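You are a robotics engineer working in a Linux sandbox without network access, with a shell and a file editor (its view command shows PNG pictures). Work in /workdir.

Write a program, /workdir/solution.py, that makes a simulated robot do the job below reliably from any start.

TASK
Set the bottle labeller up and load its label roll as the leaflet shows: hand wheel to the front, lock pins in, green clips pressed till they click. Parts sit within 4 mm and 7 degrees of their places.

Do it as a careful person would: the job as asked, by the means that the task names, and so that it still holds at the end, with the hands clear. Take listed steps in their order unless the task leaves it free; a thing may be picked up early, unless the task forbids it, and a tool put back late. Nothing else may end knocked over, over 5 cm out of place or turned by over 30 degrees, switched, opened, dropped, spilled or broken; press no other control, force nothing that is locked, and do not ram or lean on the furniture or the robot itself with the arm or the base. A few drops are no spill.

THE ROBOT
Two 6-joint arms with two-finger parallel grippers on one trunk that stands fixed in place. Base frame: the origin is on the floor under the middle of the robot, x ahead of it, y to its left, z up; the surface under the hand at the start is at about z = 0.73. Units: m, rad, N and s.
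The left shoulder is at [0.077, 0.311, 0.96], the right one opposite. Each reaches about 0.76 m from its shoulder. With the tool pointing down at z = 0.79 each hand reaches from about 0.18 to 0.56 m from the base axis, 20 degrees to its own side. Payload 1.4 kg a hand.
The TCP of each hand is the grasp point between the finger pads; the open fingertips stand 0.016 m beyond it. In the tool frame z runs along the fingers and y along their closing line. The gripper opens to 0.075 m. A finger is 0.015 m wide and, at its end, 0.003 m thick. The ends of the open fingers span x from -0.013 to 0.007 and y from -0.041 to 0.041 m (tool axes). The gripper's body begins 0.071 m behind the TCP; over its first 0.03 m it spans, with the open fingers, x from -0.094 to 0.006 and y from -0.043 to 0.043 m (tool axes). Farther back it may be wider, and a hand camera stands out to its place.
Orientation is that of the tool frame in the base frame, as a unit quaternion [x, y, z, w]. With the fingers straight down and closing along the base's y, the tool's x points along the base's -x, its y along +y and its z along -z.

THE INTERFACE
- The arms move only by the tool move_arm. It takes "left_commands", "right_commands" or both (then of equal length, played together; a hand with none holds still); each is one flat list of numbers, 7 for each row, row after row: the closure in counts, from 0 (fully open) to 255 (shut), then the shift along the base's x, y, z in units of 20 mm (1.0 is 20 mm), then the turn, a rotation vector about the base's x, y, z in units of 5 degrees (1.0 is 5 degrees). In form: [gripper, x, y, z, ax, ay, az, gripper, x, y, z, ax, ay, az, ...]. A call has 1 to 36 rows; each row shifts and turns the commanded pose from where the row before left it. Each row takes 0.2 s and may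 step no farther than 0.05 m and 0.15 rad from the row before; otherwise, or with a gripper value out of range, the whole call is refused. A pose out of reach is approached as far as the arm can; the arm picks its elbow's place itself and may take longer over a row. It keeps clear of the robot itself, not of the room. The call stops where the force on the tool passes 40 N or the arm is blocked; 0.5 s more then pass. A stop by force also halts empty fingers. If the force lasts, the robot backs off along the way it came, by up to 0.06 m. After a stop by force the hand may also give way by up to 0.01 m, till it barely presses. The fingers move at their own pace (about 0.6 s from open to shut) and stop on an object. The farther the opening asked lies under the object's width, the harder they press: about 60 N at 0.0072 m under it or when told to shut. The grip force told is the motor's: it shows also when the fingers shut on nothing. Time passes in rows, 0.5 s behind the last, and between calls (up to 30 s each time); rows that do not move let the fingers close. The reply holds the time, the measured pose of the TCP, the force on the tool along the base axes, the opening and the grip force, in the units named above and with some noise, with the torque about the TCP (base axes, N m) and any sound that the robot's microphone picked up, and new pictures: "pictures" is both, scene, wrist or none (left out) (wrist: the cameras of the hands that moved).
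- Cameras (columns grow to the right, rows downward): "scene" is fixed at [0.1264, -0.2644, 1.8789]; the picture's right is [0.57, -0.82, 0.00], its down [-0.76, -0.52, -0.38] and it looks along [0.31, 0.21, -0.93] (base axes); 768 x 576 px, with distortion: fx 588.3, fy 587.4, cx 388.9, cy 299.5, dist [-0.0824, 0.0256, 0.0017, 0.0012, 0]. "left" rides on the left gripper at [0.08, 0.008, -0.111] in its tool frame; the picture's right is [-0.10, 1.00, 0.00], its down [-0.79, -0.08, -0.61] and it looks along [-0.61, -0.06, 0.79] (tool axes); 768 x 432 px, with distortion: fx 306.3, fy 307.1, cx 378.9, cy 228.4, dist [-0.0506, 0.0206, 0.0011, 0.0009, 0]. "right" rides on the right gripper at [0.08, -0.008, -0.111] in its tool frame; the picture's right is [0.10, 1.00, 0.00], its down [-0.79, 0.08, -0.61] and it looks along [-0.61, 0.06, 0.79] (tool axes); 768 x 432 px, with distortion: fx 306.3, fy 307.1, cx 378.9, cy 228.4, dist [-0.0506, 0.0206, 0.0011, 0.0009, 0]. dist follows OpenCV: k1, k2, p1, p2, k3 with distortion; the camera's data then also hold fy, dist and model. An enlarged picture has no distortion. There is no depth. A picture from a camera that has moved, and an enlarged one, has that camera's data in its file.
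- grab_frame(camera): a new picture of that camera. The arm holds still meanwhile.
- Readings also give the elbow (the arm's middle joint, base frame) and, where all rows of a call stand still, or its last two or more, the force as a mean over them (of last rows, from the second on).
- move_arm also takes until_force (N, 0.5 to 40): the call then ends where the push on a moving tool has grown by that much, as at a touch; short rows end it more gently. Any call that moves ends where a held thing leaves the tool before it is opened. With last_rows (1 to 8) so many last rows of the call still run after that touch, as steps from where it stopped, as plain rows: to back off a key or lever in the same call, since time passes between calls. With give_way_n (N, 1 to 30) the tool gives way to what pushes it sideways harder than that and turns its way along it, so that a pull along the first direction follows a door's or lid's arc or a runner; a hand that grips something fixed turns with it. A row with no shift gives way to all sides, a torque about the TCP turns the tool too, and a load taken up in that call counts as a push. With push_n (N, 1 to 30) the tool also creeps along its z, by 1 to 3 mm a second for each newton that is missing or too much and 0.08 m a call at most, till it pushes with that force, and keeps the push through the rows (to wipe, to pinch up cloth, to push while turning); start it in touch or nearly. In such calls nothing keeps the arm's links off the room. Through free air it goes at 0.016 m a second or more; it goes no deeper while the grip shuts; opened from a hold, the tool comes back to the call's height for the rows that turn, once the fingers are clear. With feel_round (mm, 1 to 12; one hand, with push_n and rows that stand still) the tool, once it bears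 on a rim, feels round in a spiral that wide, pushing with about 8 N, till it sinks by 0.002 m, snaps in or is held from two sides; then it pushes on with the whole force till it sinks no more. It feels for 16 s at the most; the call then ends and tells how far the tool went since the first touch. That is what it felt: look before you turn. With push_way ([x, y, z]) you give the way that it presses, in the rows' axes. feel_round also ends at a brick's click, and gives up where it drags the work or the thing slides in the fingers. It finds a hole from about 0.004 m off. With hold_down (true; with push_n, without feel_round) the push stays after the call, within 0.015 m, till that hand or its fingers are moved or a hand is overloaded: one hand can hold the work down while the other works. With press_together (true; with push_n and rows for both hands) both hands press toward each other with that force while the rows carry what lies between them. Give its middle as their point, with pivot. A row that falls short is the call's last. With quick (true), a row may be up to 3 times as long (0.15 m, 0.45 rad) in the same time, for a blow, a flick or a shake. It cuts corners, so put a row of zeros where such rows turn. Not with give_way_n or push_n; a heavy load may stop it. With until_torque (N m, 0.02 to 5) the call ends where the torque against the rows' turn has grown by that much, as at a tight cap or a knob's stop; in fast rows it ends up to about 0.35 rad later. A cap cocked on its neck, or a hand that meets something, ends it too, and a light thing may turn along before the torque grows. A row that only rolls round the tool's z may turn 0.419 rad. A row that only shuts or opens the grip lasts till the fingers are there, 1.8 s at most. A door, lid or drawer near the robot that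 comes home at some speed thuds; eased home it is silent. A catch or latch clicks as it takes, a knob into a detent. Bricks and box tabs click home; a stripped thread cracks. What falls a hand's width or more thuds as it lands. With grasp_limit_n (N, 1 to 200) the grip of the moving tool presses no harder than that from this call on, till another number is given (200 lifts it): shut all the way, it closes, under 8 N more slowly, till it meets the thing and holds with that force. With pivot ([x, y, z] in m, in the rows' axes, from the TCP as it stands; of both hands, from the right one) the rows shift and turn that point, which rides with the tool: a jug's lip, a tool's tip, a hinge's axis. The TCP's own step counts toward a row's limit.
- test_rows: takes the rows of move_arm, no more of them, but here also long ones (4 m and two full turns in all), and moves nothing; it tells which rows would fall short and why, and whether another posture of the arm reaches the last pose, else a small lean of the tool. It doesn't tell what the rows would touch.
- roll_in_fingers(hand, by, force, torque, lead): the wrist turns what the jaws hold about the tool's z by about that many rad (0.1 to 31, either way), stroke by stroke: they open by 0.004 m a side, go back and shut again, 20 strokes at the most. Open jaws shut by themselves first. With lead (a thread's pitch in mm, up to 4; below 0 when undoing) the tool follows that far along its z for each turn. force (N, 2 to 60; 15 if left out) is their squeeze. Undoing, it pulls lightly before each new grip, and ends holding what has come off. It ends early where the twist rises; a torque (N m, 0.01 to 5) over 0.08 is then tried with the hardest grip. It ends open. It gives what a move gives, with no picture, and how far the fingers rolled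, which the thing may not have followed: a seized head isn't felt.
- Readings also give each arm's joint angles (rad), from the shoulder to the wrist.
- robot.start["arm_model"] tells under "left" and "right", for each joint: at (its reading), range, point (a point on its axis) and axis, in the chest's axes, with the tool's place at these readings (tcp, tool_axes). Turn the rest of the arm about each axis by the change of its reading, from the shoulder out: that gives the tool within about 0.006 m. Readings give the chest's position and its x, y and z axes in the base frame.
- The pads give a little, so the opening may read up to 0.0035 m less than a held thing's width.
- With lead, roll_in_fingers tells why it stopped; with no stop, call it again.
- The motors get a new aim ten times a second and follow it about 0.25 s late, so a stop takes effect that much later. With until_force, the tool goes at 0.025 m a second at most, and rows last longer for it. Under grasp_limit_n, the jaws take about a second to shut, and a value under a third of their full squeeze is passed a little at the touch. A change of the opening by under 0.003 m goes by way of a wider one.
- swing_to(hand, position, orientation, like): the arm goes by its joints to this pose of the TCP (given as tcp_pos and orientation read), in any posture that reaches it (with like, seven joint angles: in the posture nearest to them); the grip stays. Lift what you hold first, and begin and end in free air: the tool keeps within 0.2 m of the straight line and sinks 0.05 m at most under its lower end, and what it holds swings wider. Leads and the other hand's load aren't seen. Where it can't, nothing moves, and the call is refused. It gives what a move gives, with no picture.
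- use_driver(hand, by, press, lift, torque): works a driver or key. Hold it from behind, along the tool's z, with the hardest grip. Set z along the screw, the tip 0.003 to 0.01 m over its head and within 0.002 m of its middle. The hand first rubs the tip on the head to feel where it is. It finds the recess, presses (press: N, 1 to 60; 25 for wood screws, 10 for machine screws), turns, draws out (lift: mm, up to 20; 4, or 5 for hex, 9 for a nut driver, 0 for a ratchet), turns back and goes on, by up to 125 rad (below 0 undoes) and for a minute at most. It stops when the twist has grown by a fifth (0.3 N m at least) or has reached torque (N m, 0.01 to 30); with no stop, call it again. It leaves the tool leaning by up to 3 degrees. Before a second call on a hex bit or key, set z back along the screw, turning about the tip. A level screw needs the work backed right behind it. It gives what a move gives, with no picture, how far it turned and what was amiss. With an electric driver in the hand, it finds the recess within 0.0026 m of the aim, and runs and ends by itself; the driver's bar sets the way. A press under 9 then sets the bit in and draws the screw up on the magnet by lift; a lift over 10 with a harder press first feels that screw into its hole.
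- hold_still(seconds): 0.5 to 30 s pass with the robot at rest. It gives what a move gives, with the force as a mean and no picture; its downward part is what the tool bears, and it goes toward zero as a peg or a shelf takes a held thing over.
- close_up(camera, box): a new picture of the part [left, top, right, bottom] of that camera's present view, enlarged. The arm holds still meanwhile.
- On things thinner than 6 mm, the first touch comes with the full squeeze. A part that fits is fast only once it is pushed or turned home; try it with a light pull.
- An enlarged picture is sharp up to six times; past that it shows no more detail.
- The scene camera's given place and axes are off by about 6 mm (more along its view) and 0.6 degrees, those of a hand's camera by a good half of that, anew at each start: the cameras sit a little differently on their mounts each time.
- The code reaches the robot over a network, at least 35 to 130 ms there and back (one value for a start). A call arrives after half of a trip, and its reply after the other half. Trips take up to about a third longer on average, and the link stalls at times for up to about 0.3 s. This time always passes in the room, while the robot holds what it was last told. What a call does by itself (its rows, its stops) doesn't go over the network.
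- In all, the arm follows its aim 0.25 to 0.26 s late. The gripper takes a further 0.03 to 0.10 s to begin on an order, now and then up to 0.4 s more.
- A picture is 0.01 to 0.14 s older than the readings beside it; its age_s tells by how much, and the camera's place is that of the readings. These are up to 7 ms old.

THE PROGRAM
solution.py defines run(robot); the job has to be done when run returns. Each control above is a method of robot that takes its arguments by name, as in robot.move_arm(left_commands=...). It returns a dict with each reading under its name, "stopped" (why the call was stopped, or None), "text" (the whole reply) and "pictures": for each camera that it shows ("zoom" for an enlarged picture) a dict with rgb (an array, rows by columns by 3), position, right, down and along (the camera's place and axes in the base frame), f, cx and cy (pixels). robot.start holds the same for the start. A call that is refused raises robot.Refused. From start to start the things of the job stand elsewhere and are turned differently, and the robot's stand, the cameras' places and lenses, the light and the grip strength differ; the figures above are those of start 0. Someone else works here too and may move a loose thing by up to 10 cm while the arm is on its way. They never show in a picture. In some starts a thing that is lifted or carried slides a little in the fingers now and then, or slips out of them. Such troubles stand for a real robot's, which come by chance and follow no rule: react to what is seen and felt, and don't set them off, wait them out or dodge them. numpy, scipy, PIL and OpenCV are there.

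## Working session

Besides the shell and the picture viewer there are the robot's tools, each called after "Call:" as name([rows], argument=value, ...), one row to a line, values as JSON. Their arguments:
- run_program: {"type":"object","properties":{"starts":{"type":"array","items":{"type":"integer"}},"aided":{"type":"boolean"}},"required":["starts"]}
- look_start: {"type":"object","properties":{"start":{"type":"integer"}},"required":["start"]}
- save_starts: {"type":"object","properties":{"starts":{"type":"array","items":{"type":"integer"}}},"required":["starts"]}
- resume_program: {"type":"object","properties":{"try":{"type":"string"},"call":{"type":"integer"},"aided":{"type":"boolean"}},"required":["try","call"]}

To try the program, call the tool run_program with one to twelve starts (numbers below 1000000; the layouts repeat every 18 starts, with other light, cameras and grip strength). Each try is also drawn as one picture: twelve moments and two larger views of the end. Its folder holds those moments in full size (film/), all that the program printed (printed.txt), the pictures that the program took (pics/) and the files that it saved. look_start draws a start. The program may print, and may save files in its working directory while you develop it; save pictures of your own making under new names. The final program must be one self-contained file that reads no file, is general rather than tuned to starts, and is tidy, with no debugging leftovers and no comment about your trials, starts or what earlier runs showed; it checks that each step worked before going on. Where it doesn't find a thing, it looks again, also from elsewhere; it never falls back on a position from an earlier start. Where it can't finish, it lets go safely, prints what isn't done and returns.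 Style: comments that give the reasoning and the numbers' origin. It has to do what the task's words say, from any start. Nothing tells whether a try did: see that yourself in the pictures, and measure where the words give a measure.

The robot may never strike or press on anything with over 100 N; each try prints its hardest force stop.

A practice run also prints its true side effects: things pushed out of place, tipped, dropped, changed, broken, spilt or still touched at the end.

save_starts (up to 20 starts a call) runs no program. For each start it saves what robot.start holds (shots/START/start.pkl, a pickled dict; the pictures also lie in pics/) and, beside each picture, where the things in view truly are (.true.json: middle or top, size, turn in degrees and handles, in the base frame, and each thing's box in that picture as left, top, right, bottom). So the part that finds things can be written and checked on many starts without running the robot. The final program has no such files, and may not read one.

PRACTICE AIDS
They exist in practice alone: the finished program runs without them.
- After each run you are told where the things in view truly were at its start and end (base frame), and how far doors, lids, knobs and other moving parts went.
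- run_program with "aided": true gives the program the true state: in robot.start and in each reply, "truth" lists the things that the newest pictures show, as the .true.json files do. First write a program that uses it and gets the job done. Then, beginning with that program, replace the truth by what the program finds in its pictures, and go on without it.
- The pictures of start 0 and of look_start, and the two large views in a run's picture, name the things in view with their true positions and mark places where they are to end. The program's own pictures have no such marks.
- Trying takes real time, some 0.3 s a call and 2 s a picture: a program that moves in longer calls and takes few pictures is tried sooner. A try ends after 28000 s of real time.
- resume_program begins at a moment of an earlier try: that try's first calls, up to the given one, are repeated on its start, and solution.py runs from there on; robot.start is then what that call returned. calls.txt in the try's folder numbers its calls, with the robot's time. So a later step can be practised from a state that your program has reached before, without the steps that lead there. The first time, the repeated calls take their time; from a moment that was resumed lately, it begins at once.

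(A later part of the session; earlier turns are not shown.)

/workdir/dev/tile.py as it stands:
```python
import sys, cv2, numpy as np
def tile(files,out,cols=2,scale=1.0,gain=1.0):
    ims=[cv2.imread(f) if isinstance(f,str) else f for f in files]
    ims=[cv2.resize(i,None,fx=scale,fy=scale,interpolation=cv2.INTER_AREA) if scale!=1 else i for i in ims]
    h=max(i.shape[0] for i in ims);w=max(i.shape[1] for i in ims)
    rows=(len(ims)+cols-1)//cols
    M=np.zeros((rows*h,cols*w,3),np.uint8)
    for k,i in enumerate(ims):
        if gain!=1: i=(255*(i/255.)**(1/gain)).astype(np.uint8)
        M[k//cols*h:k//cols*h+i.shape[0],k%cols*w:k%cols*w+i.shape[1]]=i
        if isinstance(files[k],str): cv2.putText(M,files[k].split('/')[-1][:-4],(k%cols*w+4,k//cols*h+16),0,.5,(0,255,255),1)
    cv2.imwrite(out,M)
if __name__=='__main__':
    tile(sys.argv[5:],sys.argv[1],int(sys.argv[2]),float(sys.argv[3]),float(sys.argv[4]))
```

```bash
cd /workdir; cat src/60_hand.py src/70_plan.py
```

```text
# ---------------------------------------------------------------------------------------------
# Hands: where the tool truly is, what its camera sees, and where it may go
# ---------------------------------------------------------------------------------------------

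class Drift:
    """How the tool's true pose differs from the read one: a Gaussian process over the postures."""
    REACH = np.array([0.6, 0.5, 0.5, 0.6, 0.6, 1.5])        # rad over which the error changes

    def __init__(self, chain):
        self.chain = chain
        self.postures, self.errors, self.noises = [], [], []

    def _kernel(self, a, b):
        def factors(postures):
            # A shift of the whole arm, a shift in the tool's frame, and turns about the joints' axes.
            T, J = self.chain.forward(postures)
            F = np.zeros((len(T), 6, 12))
            F[:, :3, :3], F[:, :3, 3:6] = 8 * MM * np.eye(3), 3 * MM * T[:, :3, :3]
            F[:, 3:, 6:] = J[:, 3:] * np.array([1, 1, 1, 2, 2.5, 5]) * DEG
            return F.reshape(-1, 12)
        apart = (((np.array(a)[:, None] - np.array(b)) / self.REACH) ** 2).sum(2)
        return (factors(a) @ factors(b).T + np.kron(np.exp(-0.5 * apart), spread(3.5, 1))
                + np.kron(np.exp(-20 * apart), spread(0.7, 0.2)))

    def add(self, q, error, noise):
        self.postures, self.errors, self.noises = (old[-39:] + [new] for old, new in zip(
            (self.postures, self.errors, self.noises), (q, error, noise)))
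        # Load and play change the error between visits, so the newest look counts the most.
        stale = [noise + min(age, 6) * spread(0.4, 0.1) for age, noise in enumerate(self.noises[::-1])][::-1]
        self.inverse = np.linalg.inv(self._kernel(self.postures, self.postures) + block_diag(*stale))

    def at(self, q):
        """The error and its covariance."""
        prior = self._kernel([q], [q])
        if not self.postures:
            return np.zeros(6), prior
        link = self._kernel([q], self.postures)
        gain = link @ self.inverse
        return gain @ np.ravel(self.errors), prior - gain @ link.T


class Thing(Body):
    def __init__(self, kind, T):
        super().__init__(kind.shape, T, 1.5 * MM)
        self.kind = kind
        self.fitted = False     # it is part of the labeller now


class Hand(Arm):
    """Its pose is reckoned from its camera; the fingers and what they hold are measured in the pictures."""

    def __init__(self, robot, side, bench):
        super().__init__(robot, side)
        self.bench = bench
        self.mount = inv(self.T) @ Picture(robot.start['pictures'][side]).given
        self.drift = Drift(self.chain)
        self.fingers = np.eye(4)                # in the tool's frame, as is the hold
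        self.fingers_known = False
        self.held, self.hold = None, None

    def tool(self, q=None):
        q = self.q if q is None else q
        return moved(self.chain.forward(q)[0], self.drift.at(q)[0])

    def posture(self, tool, seed=None):
        """The reading at which the tool truly has this pose, and its room within the joint limits."""
        q, room = self.chain.inverse(tool, seed)
        for _ in range(2):
            q, room = self.chain.inverse(moved(tool, -self.drift.at(q)[0]), q)
        return q, room

    def view(self, zoom=None):
        """A picture, and an enlarged one of the middle of these points."""
        wide = Picture(self.robot.grab_frame(camera=self.side)['pictures'][self.side])
        camera, pictures = self.tool() @ self.mount, [wide]
        if zoom is not None:
            pixels = wide.project(apply(inv(camera), zoom))
            half = wide.size / 2 * np.clip(np.max((np.ptp(pixels, axis=0) + 70) / wide.size), 0.33, 0.6)
            middle = np.clip((pixels.min(0) + pixels.max(0)) / 2, half, wide.size - half)
            box = np.r_[middle - half, middle + half].astype(int).tolist()
            pictures.append(Picture(self.robot.close_up(camera=self.side, box=box)['pictures']['zoom']))
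        riders = [Body(finger_shape(self.gap / MM), inv(self.mount) @ self.fingers, 2 * MM)]
        if self.held:
            riders.append(Body(self.held.shape, inv(self.mount) @ self.hold, 2 * MM))
        return View(pictures, camera, riders)

    def find_fingers(self, view):
        """The camera sits a few mm off its given place, which the open fingers in its picture reveal."""
        alone = View(view.pictures, self.mount)
        doubt = spread(1, 0.1) if self.fingers_known else spread(4, 0.35)
        motion, _, share, _ = alone.fit([Body(view.riders[0].shape, self.fingers)], doubt, pivot=self.mount[:3, 3])
        note('fingers', share, apply(motion @ self.fingers, (0, 0, 0)) / MM)
        if share > 0.5:
            self.fingers, self.fingers_known = motion @ self.fingers, True
            view.riders[0].T = inv(self.mount) @ self.fingers

    def bearings(self, view, landmarks):
        """Fit the landmarks to learn where the camera truly is."""
        others = [body for body in self.bench.bodies() if body not in landmarks and body is not self.held]
        tool = self.tool()
        doubt = 2 * self.drift.at(self.q)[1] + spread(1.5, 0.4)
        motion, covariance, share, count = view.fit(landmarks, doubt, others, tool[:3, 3])
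        note('bearings', share, count, difference(inv(motion) @ tool, tool) / np.repeat([MM, DEG], 3))
        if share < 0.4 or count < 60:
            return False
        self.drift.add(self.q, difference(inv(motion) @ tool, self.T), covariance + spread(0.05, 0.02))
        view.camera = self.tool() @ self.mount
        return True

    def find_held(self, view, doubt):
        """Fit what the fingers hold; the doubt is in its own axes."""
        alone = View(view.pictures, self.mount, view.riders[:1])
        B = np.kron(np.eye(2), self.hold[:3, :3])
        motion, _, share, count = alone.fit([Body(self.held.shape, self.hold)], B @ doubt @ B.T,
                                            pivot=apply(self.fingers, PAD))
        note('held', share, count, B.T @ difference(motion @ self.hold, self.hold) / np.repeat([MM, DEG], 3))
        if share < 0.45:
            return False
        self.hold = motion @ self.hold
        view.riders[1].T = inv(self.mount) @ self.hold
        return True

    def glide(self, tool, step=6 * MM):
        """In a straight line."""
        start = self.tool()
        way = difference(tool, start)
        count = int(max(np.linalg.norm(way[:3]) / step, np.linalg.norm(way[3:]) / (6 * step))) + 1
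        end = self.chain.forward(self.posture(tool, self.q)[0])[0]
        way = difference(end, self.T)
        self.follow(self.chain.inverse([moved(self.T, way * (k + 1) / count) for k in range(count)], self.q)[0])

    def travel(self, target):
        """By the joints to a posture, over whatever is in the way."""
        points, needed = hand_points(round(self.gap / MM))
        if self.held:
            load = apply(self.hold, self.held.shape.corners[::3])
            points, needed = np.vstack([points, load]), np.r_[needed, np.full(len(load), 3 * MM)]
        ends = np.array([self.q, target])
        tools = self.chain.forward(ends)[0]
        best = None
        for height in TABLE + np.array([0, 0.1, 0.13, 0.16, 0.19, 0.22]):
            raised = [shifted(T, EZ * max(height - T[2, 3], 0)) for T in tools]
            stops = [ends[0], *self.chain.inverse(raised, ends)[0], ends[1]]
            path = np.vstack([self._stretch(a, b) for a, b in zip(stops, stops[1:])])
            poses = np.array([self.tool(q) for q in path])
            spare = (self.bench.room(points @ poses[:, :3, :3].swapaxes(1, 2) + poses[:, None, :3, 3], [self.held])
                     - needed).min(1)
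            # Fast moves cut corners by up to 2 cm; near the ends there may be less room than that.
            away = np.min([np.linalg.norm(poses[:, :3, 3] - T[:3, 3], axis=1) for T in tools], axis=0)
            lack = np.max(np.minimum(0.025, 0.5 * away) - spare)
            if best is None or lack < best[0]:
                best = lack, path
            if lack <= 0:
                break
        self.follow(best[1])

    def _stretch(self, start, end):
        """Postures on the line between two, a row apart."""
        speed = self.chain.forward(np.linspace(start, end, 5))[1] @ (end - start)
        count = int(np.max(np.linalg.norm(speed.reshape(-1, 2, 3), axis=2) / (0.025, 0.1)) + 0.99)
        return np.linspace(start, end, count + 1)[1:] if count else np.array([end])

# ---------------------------------------------------------------------------------------------
# Choosing a grip that suits both where a part lies and where it goes
# ---------------------------------------------------------------------------------------------

HOVER = 28 * MM         # above a grip, the fingertips are clear of what they are to take
LOOKOUT = 70 * MM       # from here a part and its surroundings are in view


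class Seat:
    """Where a kind of part goes. It first meets the labeller `depth` before the goal, going along `way`."""

    def __init__(self, name, kind, goal, way, depth, lean=25):
        self.name, self.kind, self.goal, self.way = name, kind, goal, way
        self.depth, self.lean = depth * MM, lean

    def before(self, distance):
        return shifted(self.goal, -distance * self.way)


def alikes(kind, T):
    """The poses in which a part looks the same as in this one."""
    turns = [np.eye(3)] if kind.axis is None else [rot(kind.axis * a * DEG) for a in range(0, 360, 12)]
    if kind.axis is not None and abs(T[2, :3] @ kind.axis) < 0.9:
        spoke = EZ if kind.axis is EX else EX
        up = unit(T[2, :3] - (T[2, :3] @ kind.axis) * kind.axis)
        turns = [rot(kind.axis * np.arctan2(np.cross(spoke, up) @ kind.axis, spoke @ up)) @ R for R in turns]
    if kind.reversible:
        turns += [R @ rot(EZ * np.pi) for R in turns]
    return np.array([T @ pose(rotation=R) for R in turns])


def strain(hand, tools, gap, away, without, more=()):
    """The cost of being at these poses of the fingers and of backing away from them; infinite if it can't be."""
    cost = np.zeros(len(tools))
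    for share in (0, 0.4, 1):
        open_ = np.flatnonzero(np.isfinite(cost))
        if len(open_):
            poses = np.array([shifted(T, share * away) for T in tools[open_]])
            error = hand.drift.at(hand.chain.inverse(poses[0])[0])[0]
            q, room = hand.chain.inverse([moved(T @ inv(hand.fingers), -error) for T in poses])
            room = np.minimum(room, q[:, 2] - 0.15)      # nearly stretched, the elbow can't make room for kicks
            cost[open_] += np.where(room < 0.1, np.inf, 8 * np.maximum(0.3 - room, 0))
            open_, poses = open_[room >= 0.1], poses[room >= 0.1]
        if len(open_):
            spare = hand.bench.spare(poses, gap, without, more) / MM
            cost[open_] += np.where(spare < -2.5, np.inf, 0.05 * np.maximum(3 - spare, 0) ** 2)
    return cost


def grips(kind):
    """Poses of the fingers in a part's frame, each with its lean from the part's z and a cost."""
    rows = []
    for rank, hold in enumerate(kind.holds):
        for lean in range(0, 71, 5):
            R = rot(-EY * lean * DEG) @ DOWN
            rows.append((pose(hold - R @ PAD, R), lean, 0.4 * rank))
    return [np.array(column) for column in zip(*rows)]


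def plan(hand, thing, seat):
    """The best grip: its cost, the thing's pose as the hand is to take it, and the fingers' pose in that."""
    kind = thing.kind
    holds, leans, cost = grips(kind)
    cost = cost + ((leans - seat.lean) / 15) ** 2
    cost += strain(hand, seat.before(3 * MM) @ holds, kind.width + 4 * MM, -(seat.depth + 0.03) * seat.way, [thing])
    poses = alikes(kind, thing.T)
    tools = poses[:, None] @ holds
    # Best is a level closing line; a hand that leans more than 55 degrees comes too low with its camera.
    cost = cost + (tools[..., 2, 1] / 0.3) ** 2
    pose_at, hold_at = np.nonzero(np.isfinite(cost) & (np.abs(tools[..., 2, 1]) < 0.65) & (tools[..., 2, 2] < -0.57))
    if not len(pose_at):
        return np.inf, None, None
    cost = cost[pose_at, hold_at] + strain(hand, tools[pose_at, hold_at], kind.width + 2 * kind.clearance,
                                           LOOKOUT * EZ, [thing])
    best = cost.argmin()
    return cost[best], poses[pose_at[best]], holds[hold_at[best]]


def seats(base):
    """The leaflet's steps 2 to 9, in its order."""
    def seat(name, kind, place, way, depth, lean=25):
        return Seat(name, kind, base @ pose(np.array(place) * MM), base[:3, :3] @ way, depth, lean)

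    def in_notch(notch, above):
        return 0, SOCKET_Y + notch[0], PLATE_TOP - notch[2] + above

    def on_shaft(name, kind, y, x, lean=30):
        return seat(name, kind, (x, y, SHAFT_Z), EX, x + kind.shape.half[0] / MM - SHAFT_END, lean)

    left, right = SHAFTS
    sides = (('rear', SOCKET_X), ('front', -SOCKET_X))
    return [
        *(seat(side + ' side plate', PLATE, (x, SOCKET_Y, DECK + 27.5), -EZ, SOCKET_TOP - DECK) for side, x in sides),
        seat('black roller', BLACK_ROLLER, in_notch(BLACK_NOTCH, AXLE), -EZ, BLACK_NOTCH[2] + 10),
        seat('orange roller', ORANGE_ROLLER, in_notch(ORANGE_NOTCH, AXLE), -EZ, ORANGE_NOTCH[2] + 16),
        seat('peel plate', PEEL, in_notch(PEEL_NOTCH, -PEEL_EAR), -EZ, PEEL_NOTCH[2] + 18 + PEEL_EAR),
        *(seat(side + ' clip', CLIP, (x, SOCKET_Y + KEY_NOTCH[0], PLATE_TOP + 0.5), -EZ, 7) for side, x in sides),
        on_shaft('inner disc', DISC, left, WALL - 4, 40),
        on_shaft('label roll', ROLL, left, WALL - 28),
        on_shaft('spool', SPOOL, right, WALL - 28),
        on_shaft('outer disc', DISC, left, WALL - 52),
        *(seat(side + ' lock pin', PIN, (PIN_X, y, SHAFT_Z + SHAFT_RADIUS + 6), -EZ, 24, 35)
          for side, y in (('left', left), ('right', right)))]
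```

```bash
cd /workdir; cat src/80_work.py dev/aid.py dev/e2.py dev/lib.py dev/t1.py
```

```text
# ---------------------------------------------------------------------------------------------
# Taking a part and fitting it
# ---------------------------------------------------------------------------------------------

class Mishap(Exception):
    """A step didn't turn out as it should; the part has to be looked for anew."""


def tolerance(tool, point, shift_mm, turn_deg, axes):
    """The pose errors at the tool that keep a point, which rides with it, within these bounds."""
    carry = np.eye(6)
    carry[:3, 3:] = skew(point - tool[:3, 3])
    return carry @ spread(shift_mm, turn_deg, axes) @ carry.T


def box_of(shape, T):
    return apply(T, shape.middle + shape.half * np.array([(x, y, z) for x in (-1, 1) for y in (-1, 1) for z in (-1, 1)]))


def sight(hand, thing, doubt, zoom=True):
    """Look at a lying part and correct its pose."""
    bench = hand.bench
    view = hand.view(box_of(thing.shape, thing.T) if zoom else None)
    hand.find_fingers(view)
    if not hand.bearings(view, bench.landmarks()):
        doubt = doubt + hand.drift.at(hand.q)[1]
    motion, _, share, count = view.fit([thing], doubt, [body for body in bench.bodies() if body is not thing])
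    note('sight', thing.kind.name, share, count, difference(motion @ thing.T, thing.T) / np.repeat([MM, DEG], 3))
    snap(view, [thing.at(motion @ thing.T)], bench)
    if share < 0.45:
        raise Mishap('the %s is not where it was' % thing.kind.name)
    thing.T = motion @ thing.T


def upright(kind, T, like):
    """A round part's pose, turned about its axis to be as near to another as can be."""
    if kind.axis is None:
        return T
    return pose(T[:3, 3], turn_between(like[:3, :3] @ kind.axis, T[:3, :3] @ kind.axis) @ like[:3, :3])


def take(hand, thing, seat):
    kind = thing.kind
    cost, thing.T, grip = plan(hand, thing, seat)
    note('plan', cost, np.arctan2(grip[0, 2], -grip[2, 2]) / DEG)

    def over(height):
        return shifted(thing.T @ grip @ inv(hand.fingers), height * EZ)

    def close_in(height, bounds):
        hand.glide(over(height))
        done = hand.settle(hand.posture(over(height), hand.q)[0],
                           tolerance(over(height), apply(over(height), PAD), bounds, 1, thing.T[:3, :3]))
        note('close in', done, difference(hand.tool(), over(height)) / np.repeat([MM, DEG], 3))

    hand.closure = 255 * max(1 - (kind.width + 2 * kind.clearance) / hand.SPAN, 0)
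    hand.travel(hand.posture(over(LOOKOUT))[0])
    chosen = thing.T
    sight(hand, thing, spread(6, 4), zoom=False)
    thing.T = upright(kind, thing.T, chosen)
    hand.glide(over(HOVER))
    sight(hand, thing, spread(2.5, 2))
    thing.T = upright(kind, thing.T, chosen)
    close_in(HOVER, (3, 1.2, 6))
    close_in(0, (1.8, 1.2, 1.2))
    hand.open_to(0, 4)
    note('gap', hand.gap / MM, hand.reply[hand.side + '_gripper_force'])
    if not -4 * MM < hand.gap - kind.width < 2 * MM:
        raise Mishap('the fingers missed the %s' % kind.name)
    hand.held, hand.hold = thing, hand.fingers @ inv(grip)
    hand.unladen = hand.sag.copy()
    hand.glide(shifted(hand.tool(), 55 * MM * EZ))
    view = hand.view(box_of(thing.shape, hand.tool() @ hand.hold))
    if not hand.find_held(view, spread(2.5, 3)):
        raise Mishap('the %s is not in the fingers' % kind.name)
    snap(view, [thing.at(view.camera @ inv(hand.mount) @ hand.hold)], hand.bench)


def survey_seat(hand, seat, doubt):
    """Look at the labeller and at the held part."""
    thing, bench = hand.held, hand.bench
    view = hand.view(np.vstack([box_of(thing.shape, T) for T in (hand.tool() @ hand.hold, seat.before(seat.depth))]))
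    if not hand.find_held(view, doubt):
        snap(view, [thing.at(view.camera @ inv(hand.mount) @ hand.hold)], hand.bench)
        raise Mishap('the %s is not in the fingers' % thing.kind.name)
    hand.bearings(view, [bench.base])
    snap(view, [thing.at(view.camera @ inv(hand.mount) @ hand.hold)], hand.bench)
    return view


def put(hand, seat):
    thing = hand.held
    axes = seat.goal[:3, :3]

    def tool_at(distance):
        return seat.before(distance) @ inv(hand.hold)

    def offset():
        d = difference(hand.tool() @ hand.hold, seat.goal)
        return np.r_[axes.T @ d[:3] / MM, axes.T @ d[3:] / DEG]

    def nose(tool):
        """The middle of the part's leading end."""
        T = tool @ hand.hold
        return apply(T, thing.shape.half * (axes.T @ seat.way))

    hand.travel(hand.posture(tool_at(seat.depth + 45 * MM))[0])
    survey_seat(hand, seat, spread(2.5, 3))
    hand.glide(tool_at(seat.depth + 12 * MM))
    for _ in range(3):
        survey_seat(hand, seat, spread(0.7, 0.7))
        note('offset', offset())
        mouth = hand.posture(tool_at(seat.depth - 0.7 * MM), hand.q)[0]
        swing = np.eye(6)[1] / -hand.J[2, 1]
        bounds = tolerance(hand.tool(), nose(hand.tool()), (0.6, 0.8, 0.8), (1, 1.5, 0.45), axes)
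        bounds += np.outer(hand.J @ swing, hand.J @ swing) * (2 * MM) ** 2
        before = hand.q
        done = hand.settle(mouth - 5 * MM * swing, bounds)
        note('settled', done, offset())
        if hand.q is before:
            break
    aim = hand.q + hand.sag
    aim[1] = mouth[1] + 5 * MM * swing[1] + hand.sag[1] + 1.3 * hand.BAND[1]
    hand.play([aim] * 2)
    note('engaged', offset())
    for k in range(3):
        hand.shove(np.linspace(hand.q, hand.posture(tool_at(0), hand.q)[0], 8), 3 * seat.way, nose(hand.tool()))
        note('shoved', offset())
    hand.relax()
    note('relaxed', offset())
    survey_seat(hand, seat, spread(1.5, 2))
    note('seen', offset())
    hand.sag = hand.unladen
    hand.closure = 255 * max(1 - (thing.kind.width + 6 * MM) / hand.SPAN, 0)
    hand.relax(3)
    thing.T, thing.fitted, hand.held = seat.goal, True, None
    hand.glide(shifted(hand.tool(), 50 * MM * EZ))
    sight(hand, thing, spread(1.5, 2))

# ===== dev aids =====
import pickle,sys,os,time,json
np.set_printoptions(precision=1,suppress=True,linewidth=220)
def note(*a):
    print(*[f'{x:.2f}' if isinstance(x,(float,np.floating)) else x for x in a],flush=True)
KINDS={'side plate':PLATE,'white peel plate':PEEL,'black roller':BLACK_ROLLER,'orange drive roller':ORANGE_ROLLER,'yellow guide disc':DISC,'label roll':ROLL,'blue take-up spool':SPOOL,'red lock pin':PIN,'green axle clip':CLIP}
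def true_bench(s):
    L=json.load(open('/workdir/dev/truth.json'))[str(s%18)]; b=Bench()
    for n,T in L:
        T=np.array(T)
        if n=='labeller base': b.base=Body(base_shape(),T)
        elif 'board' in n: b.boards.append(Body(roller_board_shape() if n=='roller board' else reel_board_shape(),T))
        else: b.things.append(Thing(KINDS[n],T))
    return b
SNAP=[0]
def snap(view,bodies,bench,tag=''):
    p=view.pictures[-1]; img=(255*(p.rgb[:,:,::-1]/255.)**(1/1.3)).astype(np.uint8)
    v=View(view.pictures,view.camera,view.riders[:1])
    for B,O,col,vv in ((bench.landmarks(),[t for t in bench.things if not any(t.shape is b.shape and np.linalg.norm(t.T[:3,3]-b.T[:3,3])<.015 for b in bodies)]+bodies,(255,128,0),v),(bodies,bench.landmarks(),(0,255,255),v),([view.riders[0].at(view.camera@view.riders[0].T)],bodies,(255,0,255),View(view.pictures,view.camera)))[:3 if view.riders else 2]:
        try: m=vv._marks(p,B,np.eye(4),O,5,3000)
        except Exception: continue
        for u in m.pixel: cv2.circle(img,tuple(np.round(u*16).astype(int)),11,col,-1,cv2.LINE_AA,4)
    SNAP[0]+=1; cv2.imwrite(f's{SNAP[0]:03d}.jpg',img,[1,92]); print('  snap',SNAP[0])
    pickle.dump(([dict(rgb=q.rgb,focal=q.focal,centre=q.centre,dist=q.dist) for q in view.pictures],view.camera,[(b.T,) for b in bodies],[r.T for r in view.riders]),open(f's{SNAP[0]:03d}.pkl','wb')) if KEEP else None
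KEEP=False
class Counted:
    def __init__(s,r,n=0): s.r=r; s.n=n; s.start=r.start; s.Refused=r.Refused; s.t=0
    def __getattr__(s,k):
        f=getattr(s.r,k)
        def g(**a):
            s.n+=1; r=f(**a); s.t=r.get('t',s.t)
            if r.get('stopped'): print('STOPPED',r['stopped'])
            extra=[l for l in r['text'].split('\n') if 'sound' in l or 'click' in l or 'thud' in l]
            if extra: print('SOUND',extra,[k for k in r if 'sound' in k])
            return r
        return g
def start_no(): return int(os.getcwd().split('start')[-1].split('_')[0])
def checkpoint(name,robot,bench,hands):
    print('== checkpoint',name,'call',robot.n,'t',robot.t)
    st=dict(n=robot.n,base=bench.base.T,boards=[(b.T,len(b.shape.edges)) for b in bench.boards],things=[(t.kind.name,t.T,t.fitted) for t in bench.things],hands={})
    for s,h in hands.items():
        d={k:v for k,v in h.__dict__.items() if k not in('robot','bench','chain','drift','held','reply')}
        st['hands'][s]=(d,h.chain.__dict__,{k:v for k,v in h.drift.__dict__.items() if k!='chain'},bench.things.index(h.held) if h.held else None)
    pickle.dump(st,open(f'cp_{name}.pkl','wb'))
def restore(path,robot):
    st=pickle.load(open(path,'rb')); robot=Counted(robot,st['n']); b=Bench(); b.base=Body(base_shape(),st['base'])
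    sh=[roller_board_shape(),reel_board_shape()]
    b.boards=[Body(min(sh,key=lambda s:abs(len(s.edges)-n)),T) for T,n in st['boards']]
    for n,T,f in st['things']:
        t=Thing([k for k in KINDS.values() if k.name==n][0],T); t.fitted=f; b.things.append(t)
    hands={}
    for s,(d,c,dr,held) in st['hands'].items():
        h=Hand.__new__(Hand); h.__dict__.update(d); h.robot=robot; h.bench=b; h.chain=Chain.__new__(Chain); h.chain.__dict__.update(c)
        h.drift=Drift(h.chain); h.drift.__dict__.update(dr); h.held=None if held is None else b.things[held]; hands[s]=h
    return robot,b,hands
def run(robot):
    robot,b,H=restore('/workdir/runs/012_start1/cp_p1.pkl',robot)
    h=H['right']; S=seats(b.base.T); L=[]
    R=h.T[:3,:3].copy()
    for P,lean in [((0.54,-0.38,0.87),0),((0.47,-0.12,0.87),0),((0.52,-0.12,0.87),0),((0.55,-0.12,0.87),0),((0.575,-0.12,0.87),0),((0.575,-0.12,0.83),0),((0.55,-0.12,0.84),0),((0.575,-0.12,0.84),15),((0.60,-0.12,0.84),15),((0.52,-0.12,0.84),15),((0.45,-0.12,0.84),0),((0.40,-0.2,0.86),-10)]:
        q,room=h.chain.inverse(pose(P,rot(-EY*lean*DEG)@R)); h.follow(h._stretch(h.q,q)); q0=h.q.copy()
        out=[]
        for k in range(2):
            r=robot.grab_frame(camera='right') if k==0 else robot.move_arm(right_commands=[255,0,0,0,0,0,0]*3,pictures='wrist')
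            T=Picture(r['pictures']['right']).given@inv(h.mount)
            c=min([np.array(t['centre']) for t in r['truth'] if t['name']=='side plate'],key=lambda c:np.linalg.norm(c-T[:3,3]))
            out+=[(c-(T@h.hold)[:3,3])*1e3, (T[:3,3]-h.T[:3,3])*1e3]
        L.append((q0,r['pictures']['right']))
        print(q*100,(q0-q)*1e3,*out)
    pickle.dump(L,open('log.pkl','wb'))
import glob,os,pickle,json,sys
_G=globals()
for f in sorted(glob.glob('/workdir/src/[0-9]*.py')):
    exec(compile(open(f).read(),f,'exec'),_G)
np.set_printoptions(precision=2,suppress=True,linewidth=200)
from tile import tile
def draw(view,bodies,others=(),k=0,scale=1,img=None,col=(0,255,255),gain=1.3):
    p=view.pictures[k]
    if img is None:
        img=(255*(p.rgb[:,:,::-1]/255.)**(1/gain)).astype(np.uint8)
        img=cv2.resize(img,None,fx=scale,fy=scale,interpolation=cv2.INTER_CUBIC)
    m=view._marks(p,bodies,np.eye(4),others,3,3000)
    for u in m.pixel:
        cv2.circle(img,tuple(np.round(((u+.5)*scale-.5)*16).astype(int)),10,col,-1,cv2.LINE_AA,4)
    return img
def loadpic(path):
    d=json.load(open(path[:-4]+'.json')); d['rgb']=cv2.imread(path)[:,:,::-1]; return Picture(d)
from lib import *
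exec(open('aid.py').read())
class R: pass
for s in map(int,sys.argv[1:]):
    r=R(); r.start=pickle.load(open(f'../shots/{s}/start.pkl','rb')); b=true_bench(s)
    H={h:Hand(r,h,b) for h in ('left','right')}; out=[]; t=time.time()
    for k,seat in enumerate(seats(b.base.T)):
        h=H['right' if k<7 else 'left']
        th=min([x for x in b.things if x.kind is seat.kind and not x.fitted],key=lambda x:x.T[0,3])
        c,T,G=plan(h,th,seat)
        out.append('%s:%s'%(seat.name.split()[-1][:4],'--' if not np.isfinite(c) else '%.1f/%d/%d'%(c,round(np.degrees(np.arctan2(G[0,2],-G[2,2]))),round(np.degrees(np.arcsin((T@G)[2,1]))))))
        th.T=seat.goal; th.fitted=True
    print(s,' '.join(out),'%.0fs'%(time.time()-t))
```

View /workdir/pics/leaf.png

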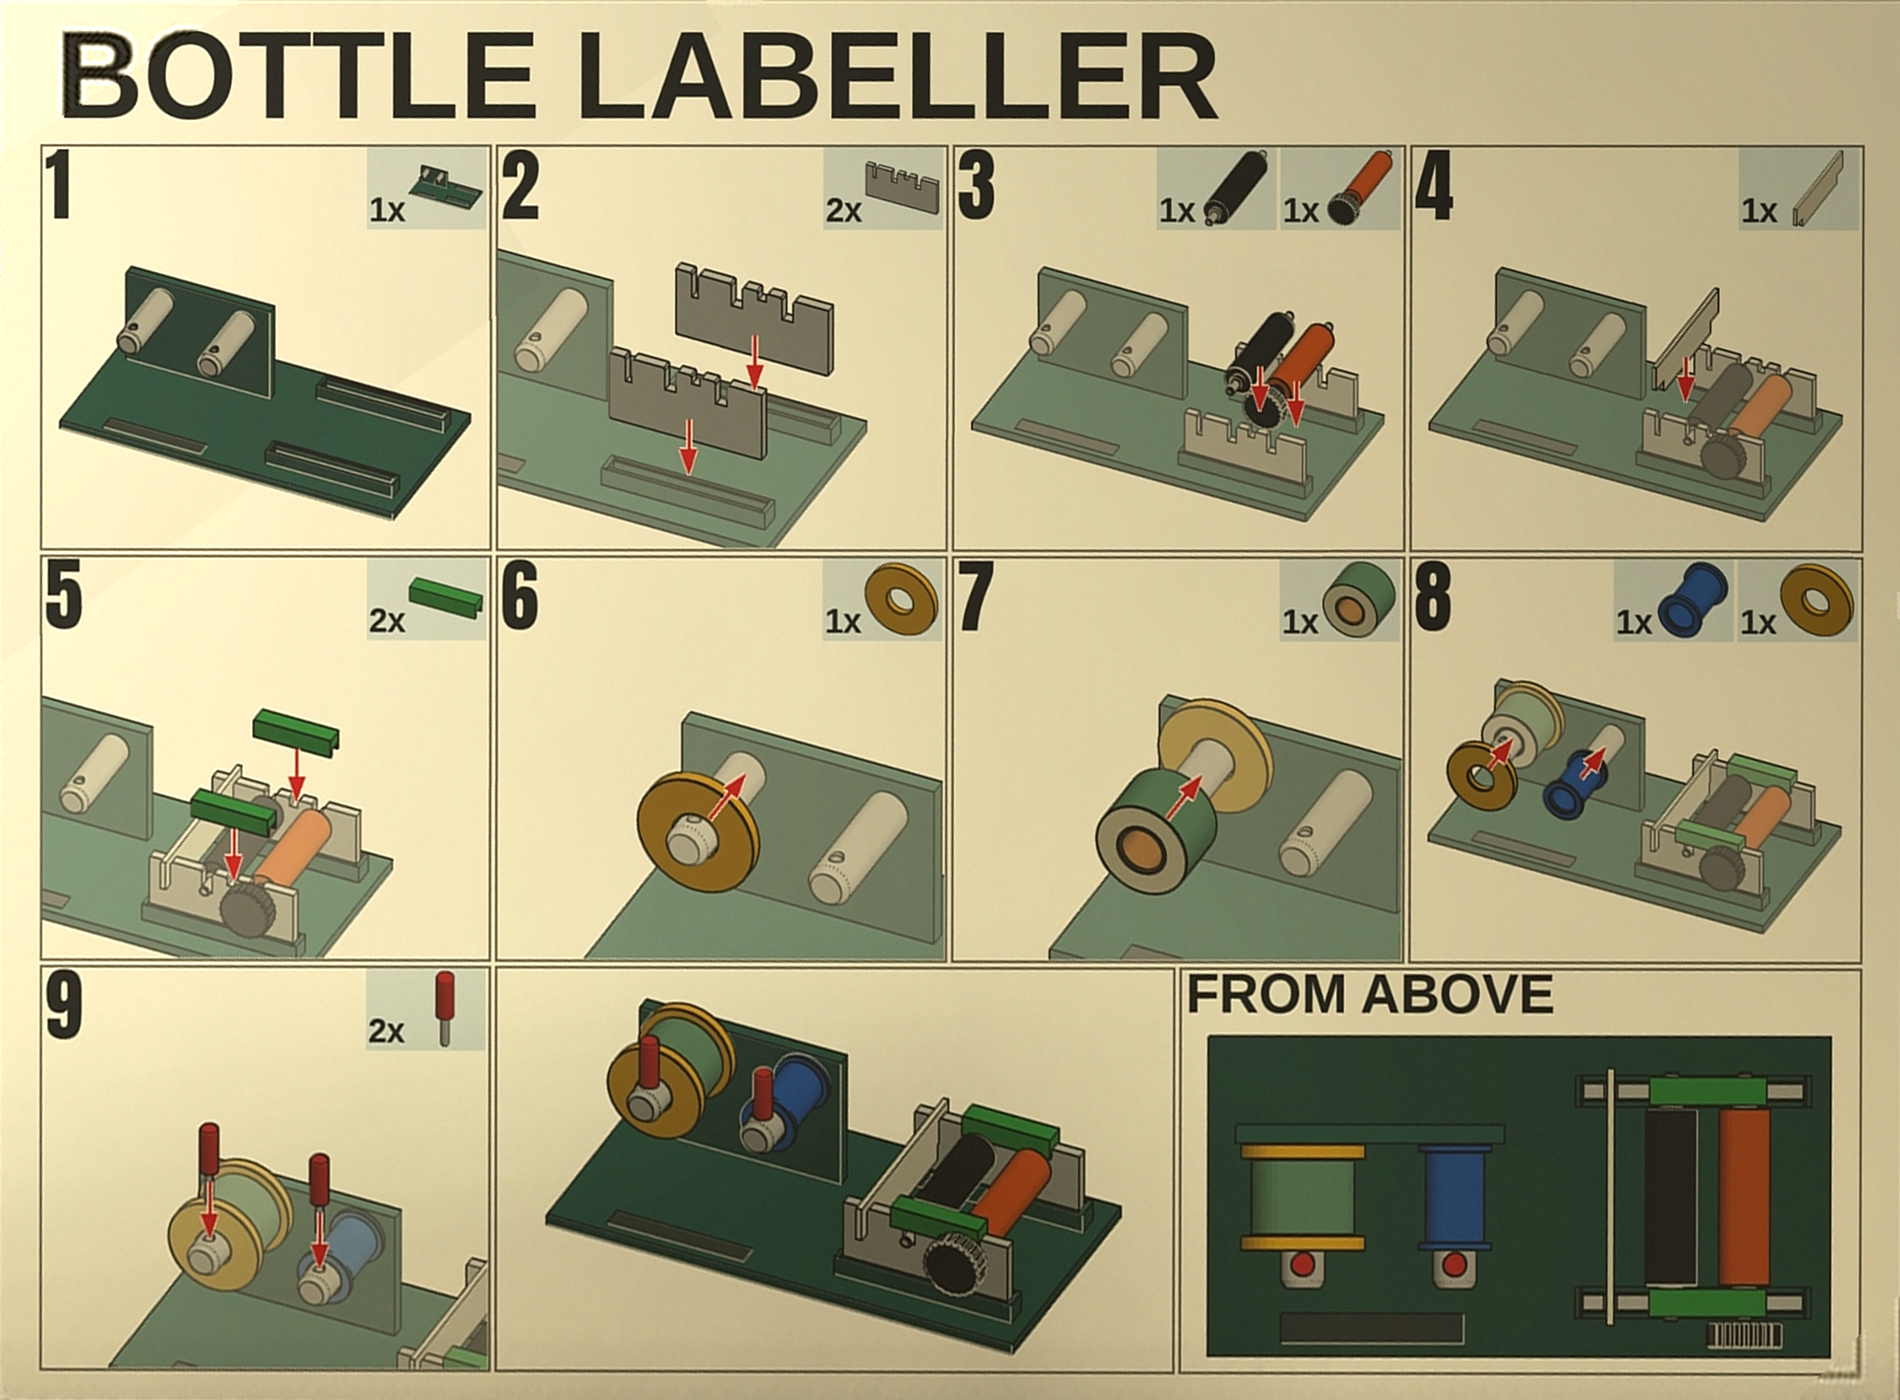

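View /workdir/start0/pics/000_scene.png

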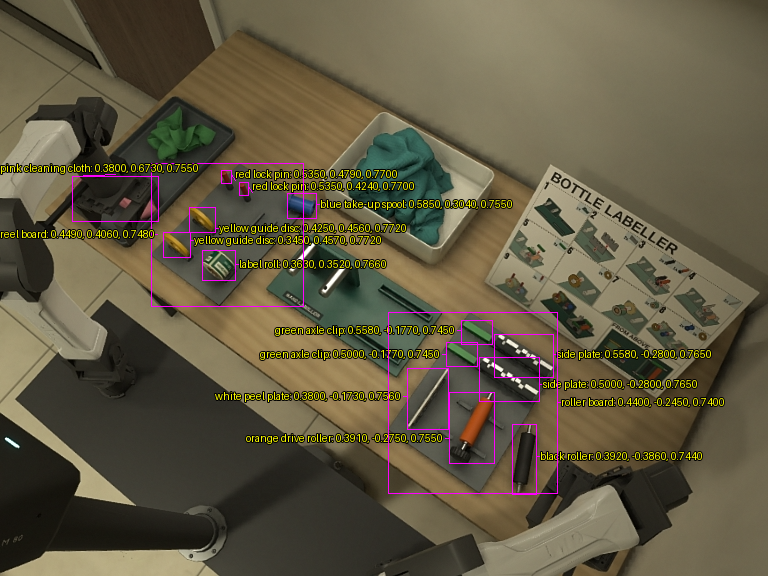

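```bash
cd /workdir; cat runs/014_start1/printed.txt; ls runs | tail -20; python3 -c "
import pickle,numpy as np
np.set_printoptions(precision=3,suppress=True,linewidth=200)
s=pickle.load(open('shots/1/start.pkl','rb'))
for k,v in s['arm_model']['right'].items(): print(k,np.array(v))
"; cat runs/013_start1/printed.txt
```

```text
[-19.1  82.4 109.3  95.5 146.5 -11.7] [-0.8  9.4 15.1 -6.4  1.1  4. ] [-1.5 -2.3  3.2] [ 0.  -0.1  0.1] [-1.4 -2.3  3.2] [-0.1 -0.1  0.1]
[ 39.3  62.1 143.8  79.8 162.9  44.4] [  1.3  23.2 -20.4   9.1  -2.   -4.2] [-0.5 13.6  4.6] [0.1 0.2 0.1] [-0.4 13.6  4.6] [-0.   0.2  0.1]
[ 35.3  82.4 109.3  93.8 161.8  40.6] [-2.7 -6.8  9.9  4.3  2.2  7.7] [-1.4 11.4  3.5] [0.3 0.  0.2] [-1.5 11.3  3.4] [0.4 0.1 0.3]
[ 33.3  98.9  79.2 107.3 161.2  38.7] [ -0.7   9.3 -37.9  12.2   2.    6.1] [-3.2 10.8  3.1] [-0.7 -0.1 -0.8] [-2.8 11.   3.4] [-1.  -0.3 -1.1]
[ 31.8 129.2  20.1 136.  160.8  37.2] [  1.4 -33.  106.7 -39.1   3.    2.7] [26.9 21.7 40. ] [-0.1 -0.  -2.7] [39.  25.8 75.8] [-3.7 -0.9 -9.5]
[ 31.8 118.4  57.6 109.4 160.8  37.2] [  0.7 -19.   -3.6   4.3   3.2  -4.3] [ 5.3 13.8 34.4] [1.5 0.7 1.6] [-12.9   6.7   1.5] [-0.9 -0.  -4.4]
[ 33.3  99.5  90.1  95.9 161.2  38.7] [  0.5 -18.1  14.2 -24.2  -1.4  -4.8] [-42.4  -4.9 -33.4] [ 0.3 -0.   1.4] [-8.1  8.5 -1.7] [-6.  -2.2 -7.2]
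[ 34.6  83.3 125.7  51.6 169.7  36.4] [ -0.7  48.6 -19.7  34.9  -0.7   4.3] [-1.5  9.6 10.1] [ 0.1 -0.1 -0.1] [-1.4  9.6 10.1] [-0.  -0.1 -0.1]
[ 32.9  94.2 105.8  60.5 168.9  34.9] [ 1.4  2.1 19.5  2.7  0.7  3.4] [-3.  10.3 11.3] [-0.   0.2  0.4] [-3.2 10.3 11.3] [0.1 0.2 0.4]
[ 38.8  63.7 159.9  37.5 171.8  40. ] [ -0.6  19.6 -10.2  15.    2.6  -7.1] [-0.9 11.2 11.3] [-0.3  0.1 -0.1] [-1.7 11.2 11.5] [-0.5  0.1 -0.3]
[ 41.1  59.  161.5  65.4 163.4  46.2] [  0.3  12.7 -19.2  -0.6   3.2  -4.8] [-0.6 12.6  0.1] [ 0.1 -0.   0.1] [-0.6 12.6  0.2] [ 0.1 -0.1 -0. ]
[ 23.6  44.4 175.4  82.3 154.5  30.2] [-1.3 -0.9 -6.8 -0.7  3.7  9.5] [-0.9  9.1 -5.3] [ 0.4 -0.1  0.3] [-0.9  9.2 -5.3] [ 0.3 -0.2  0.3]
001_start0
003_start0
004_start13
004_start14
004_start7
004_start9
005_start5
006_start5
007_start9
008_start1
008_start2
009_start3
010_start1
011_start1
012_start1
013_start1
014_start1
at [-0.661  0.108  0.     1.792  1.256  1.579 -0.651]
range [[-2.583  3.019]
 [-1.536  2.059]
 [ 0.     0.   ]
 [ 0.035  3.054]
 [-1.536  1.536]
 [ 0.035  3.107]
 [-2.059  2.059]]
point [[ 0.06  -0.3   -0.041]
 [ 0.076 -0.312  0.   ]
 [ 0.076 -0.312  0.   ]
 [ 0.098 -0.33   0.263]
 [ 0.297 -0.484  0.24 ]
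 [ 0.327 -0.507  0.166]
 [ 0.295 -0.483  0.131]]
axis [[ 0.     0.     1.   ]
 [ 0.614  0.789  0.   ]
 [ 0.     0.     0.   ]
 [ 0.614  0.789  0.   ]
 [ 0.614  0.789  0.   ]
 [-0.789  0.614  0.014]
 [-0.016  0.002 -1.   ]]
slides [False False False False False False False]
tcp [ 0.249 -0.482  0.001]
tool_axes [[-1.     0.01   0.016]
 [ 0.01   1.     0.002]
 [-0.016  0.002 -1.   ]]
held 0.91 948 [-0.3  0.   0.3  0.2  0.  -0.2]
bearings 0.40 1875 [ 6.9  6.3 20.7  4.4  0.9  1.2]
  snap 1
held 0.89 982 [-0.1  0.4  0.3  0.8  0.2  0.1]
bearings 0.69 552 [-17.7   7.4 -12.   -1.3   1.2   0. ]
  snap 2
offset [-28.8   4.2   4.1  -1.1   3.5  -0.1]
settled False [ 2.1 -1.7 14.8 -0.4  0.4 -0.1]
held 0.90 975 [-0.  -0.   0.  -0.1  0.1 -0. ]
bearings 0.62 700 [-8.3  1.   3.9  0.2 -1.  -0.2]
  snap 3
offset [-5.7 -0.6 18.9 -0.4 -0.3 -0.3]
settled False [-5.9 -0.9 32.4 -0.  -0.7 -0.1]
held 0.90 981 [-0.   0.1  0.1  0.2  0.   0. ]
bearings 0.40 1144 [ 0.   1.3 -4.7  0.7  0.8  0.7]
  snap 4
offset [-6.7  1.  28.1  0.7 -0.2  0.3]
settled False [-17.1  -7.5  14.1  -1.    1.2   0.1]
engaged [  6.7  -7.8 -11.1  -0.8  -2.7   0. ]
shoved [ 11.   -3.1 -10.4  -0.3  -2.8   0.1]
shoved [ 10.6  -3.5 -10.3  -0.3  -2.8   0. ]
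shoved [ 10.5  -3.4 -10.4  -0.2  -2.8   0. ]
relaxed [ 12.2  -6.2 -10.2  -0.3  -3.1  -0.3]
held 0.31 909 [-0.6 -0.6  2.6 -1.2  1.4 -0.6]
  snap 5
Traceback (most recent call last):
  File "solution.py", line 1270, in run
    put(h,S[0]); checkpoint('1',robot,b,H)
    ~~~^^^^^^^^
  File "solution.py", line 1203, in put
    survey_seat(hand, seat, spread(1.5, 2))
    ~~~~~~~~~~~^^^^^^^^^^^^^^^^^^^^^^^^^^^^
  File "solution.py", line 1157, in survey_seat
    raise Mishap('the %s is not in the fingers' % thing.kind.name)
<run_path>.Mishap: the side plate is not in the fingers
```

```bash
cd /workdir; cat dev/mktruth.py; python3 -c "
import json,glob
f=sorted(glob.glob('shots/1/pics/*scene*true.json'))[0]
d=json.load(open(f))
L=d if isinstance(d,list) else d.get('things',d)
for t in L[:7]: print(t)
"; ls runs/014_start1 runs/013_start1
```

```text
from pm import *
out={}
for s in range(18):
    L=truth(s); names=[n for n,_ in L]
    if 'roller board' not in names:
        T=min([t for n,t in L if n=='side plate'],key=lambda t:t[0,3]); L.append(('roller board',T@pose((-.0598,.0352,-.0355))))
    if 'reel board' not in names:
        T=min([t for n,t in L if 'disc' in n],key=lambda t:t[0,3]); L.append(('reel board',T@pose((.1052,-.0506,-.042))))
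    for n,t in L:
        if 'orange' in n and abs(t[2,3]-.7475)<.006:
            t[:3,:3]=t[:3,:3]@rot(EY*3*DEG)
    print(s,len(L),end='; ')
    out[s]=[(n,t.tolist()) for n,t in L]
json.dump(out,open('truth.json','w'))
{'name': 'yellow guide disc', 'centre': [0.389, 0.324, 0.772], 'size': [0.068, 0.008, 0.068], 'yaw': -87.0, 'tilt': 0, 'foot_top_z': [0.738, 0.806], 'box': [176, 414, 185, 426]}
{'name': 'yellow guide disc', 'centre': [0.469, 0.327, 0.772], 'size': [0.068, 0.008, 0.068], 'yaw': -87.0, 'tilt': 0, 'foot_top_z': [0.738, 0.806], 'box': [161, 370, 192, 390]}
{'name': 'label roll', 'centre': [0.489, 0.235, 0.767], 'size': [0.056, 0.04, 0.056], 'yaw': -153.0, 'tilt': 98, 'foot_top_z': [0.735, 0.798]}
{'name': 'blue take-up spool', 'centre': [0.34, 0.108, 0.75], 'size': [0.04, 0.056, 0.04], 'yaw': 167.0, 'tilt': 0, 'foot_top_z': [0.73, 0.77], 'box': [290, 381, 322, 407]}
{'name': 'red lock pin', 'centre': [0.578, 0.357, 0.77], 'size': [0.013, 0.013, 0.06], 'yaw': -87.0, 'tilt': 0, 'foot_top_z': [0.74, 0.8], 'box': [140, 332, 153, 341]}
{'name': 'red lock pin', 'centre': [0.58, 0.302, 0.77], 'size': [0.013, 0.013, 0.06], 'yaw': -87.0, 'tilt': 0, 'foot_top_z': [0.74, 0.8], 'box': [166, 320, 177, 330]}
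{'name': 'side plate', 'centre': [0.55, -0.38, 0.765], 'size': [0.12, 0.008, 0.055], 'yaw': -90.0, 'tilt': 0, 'foot_top_z': [0.738, 0.793], 'box': [448, 195, 501, 228]}
runs/013_start1:
calls.txt
film
film.png
pics
printed.txt
s001.jpg
s002.jpg
s003.jpg
s004.jpg
s005.jpg
solution.py

runs/014_start1:
calls.txt
film
film.png
log.pkl
pics
printed.txt
solution.py
```

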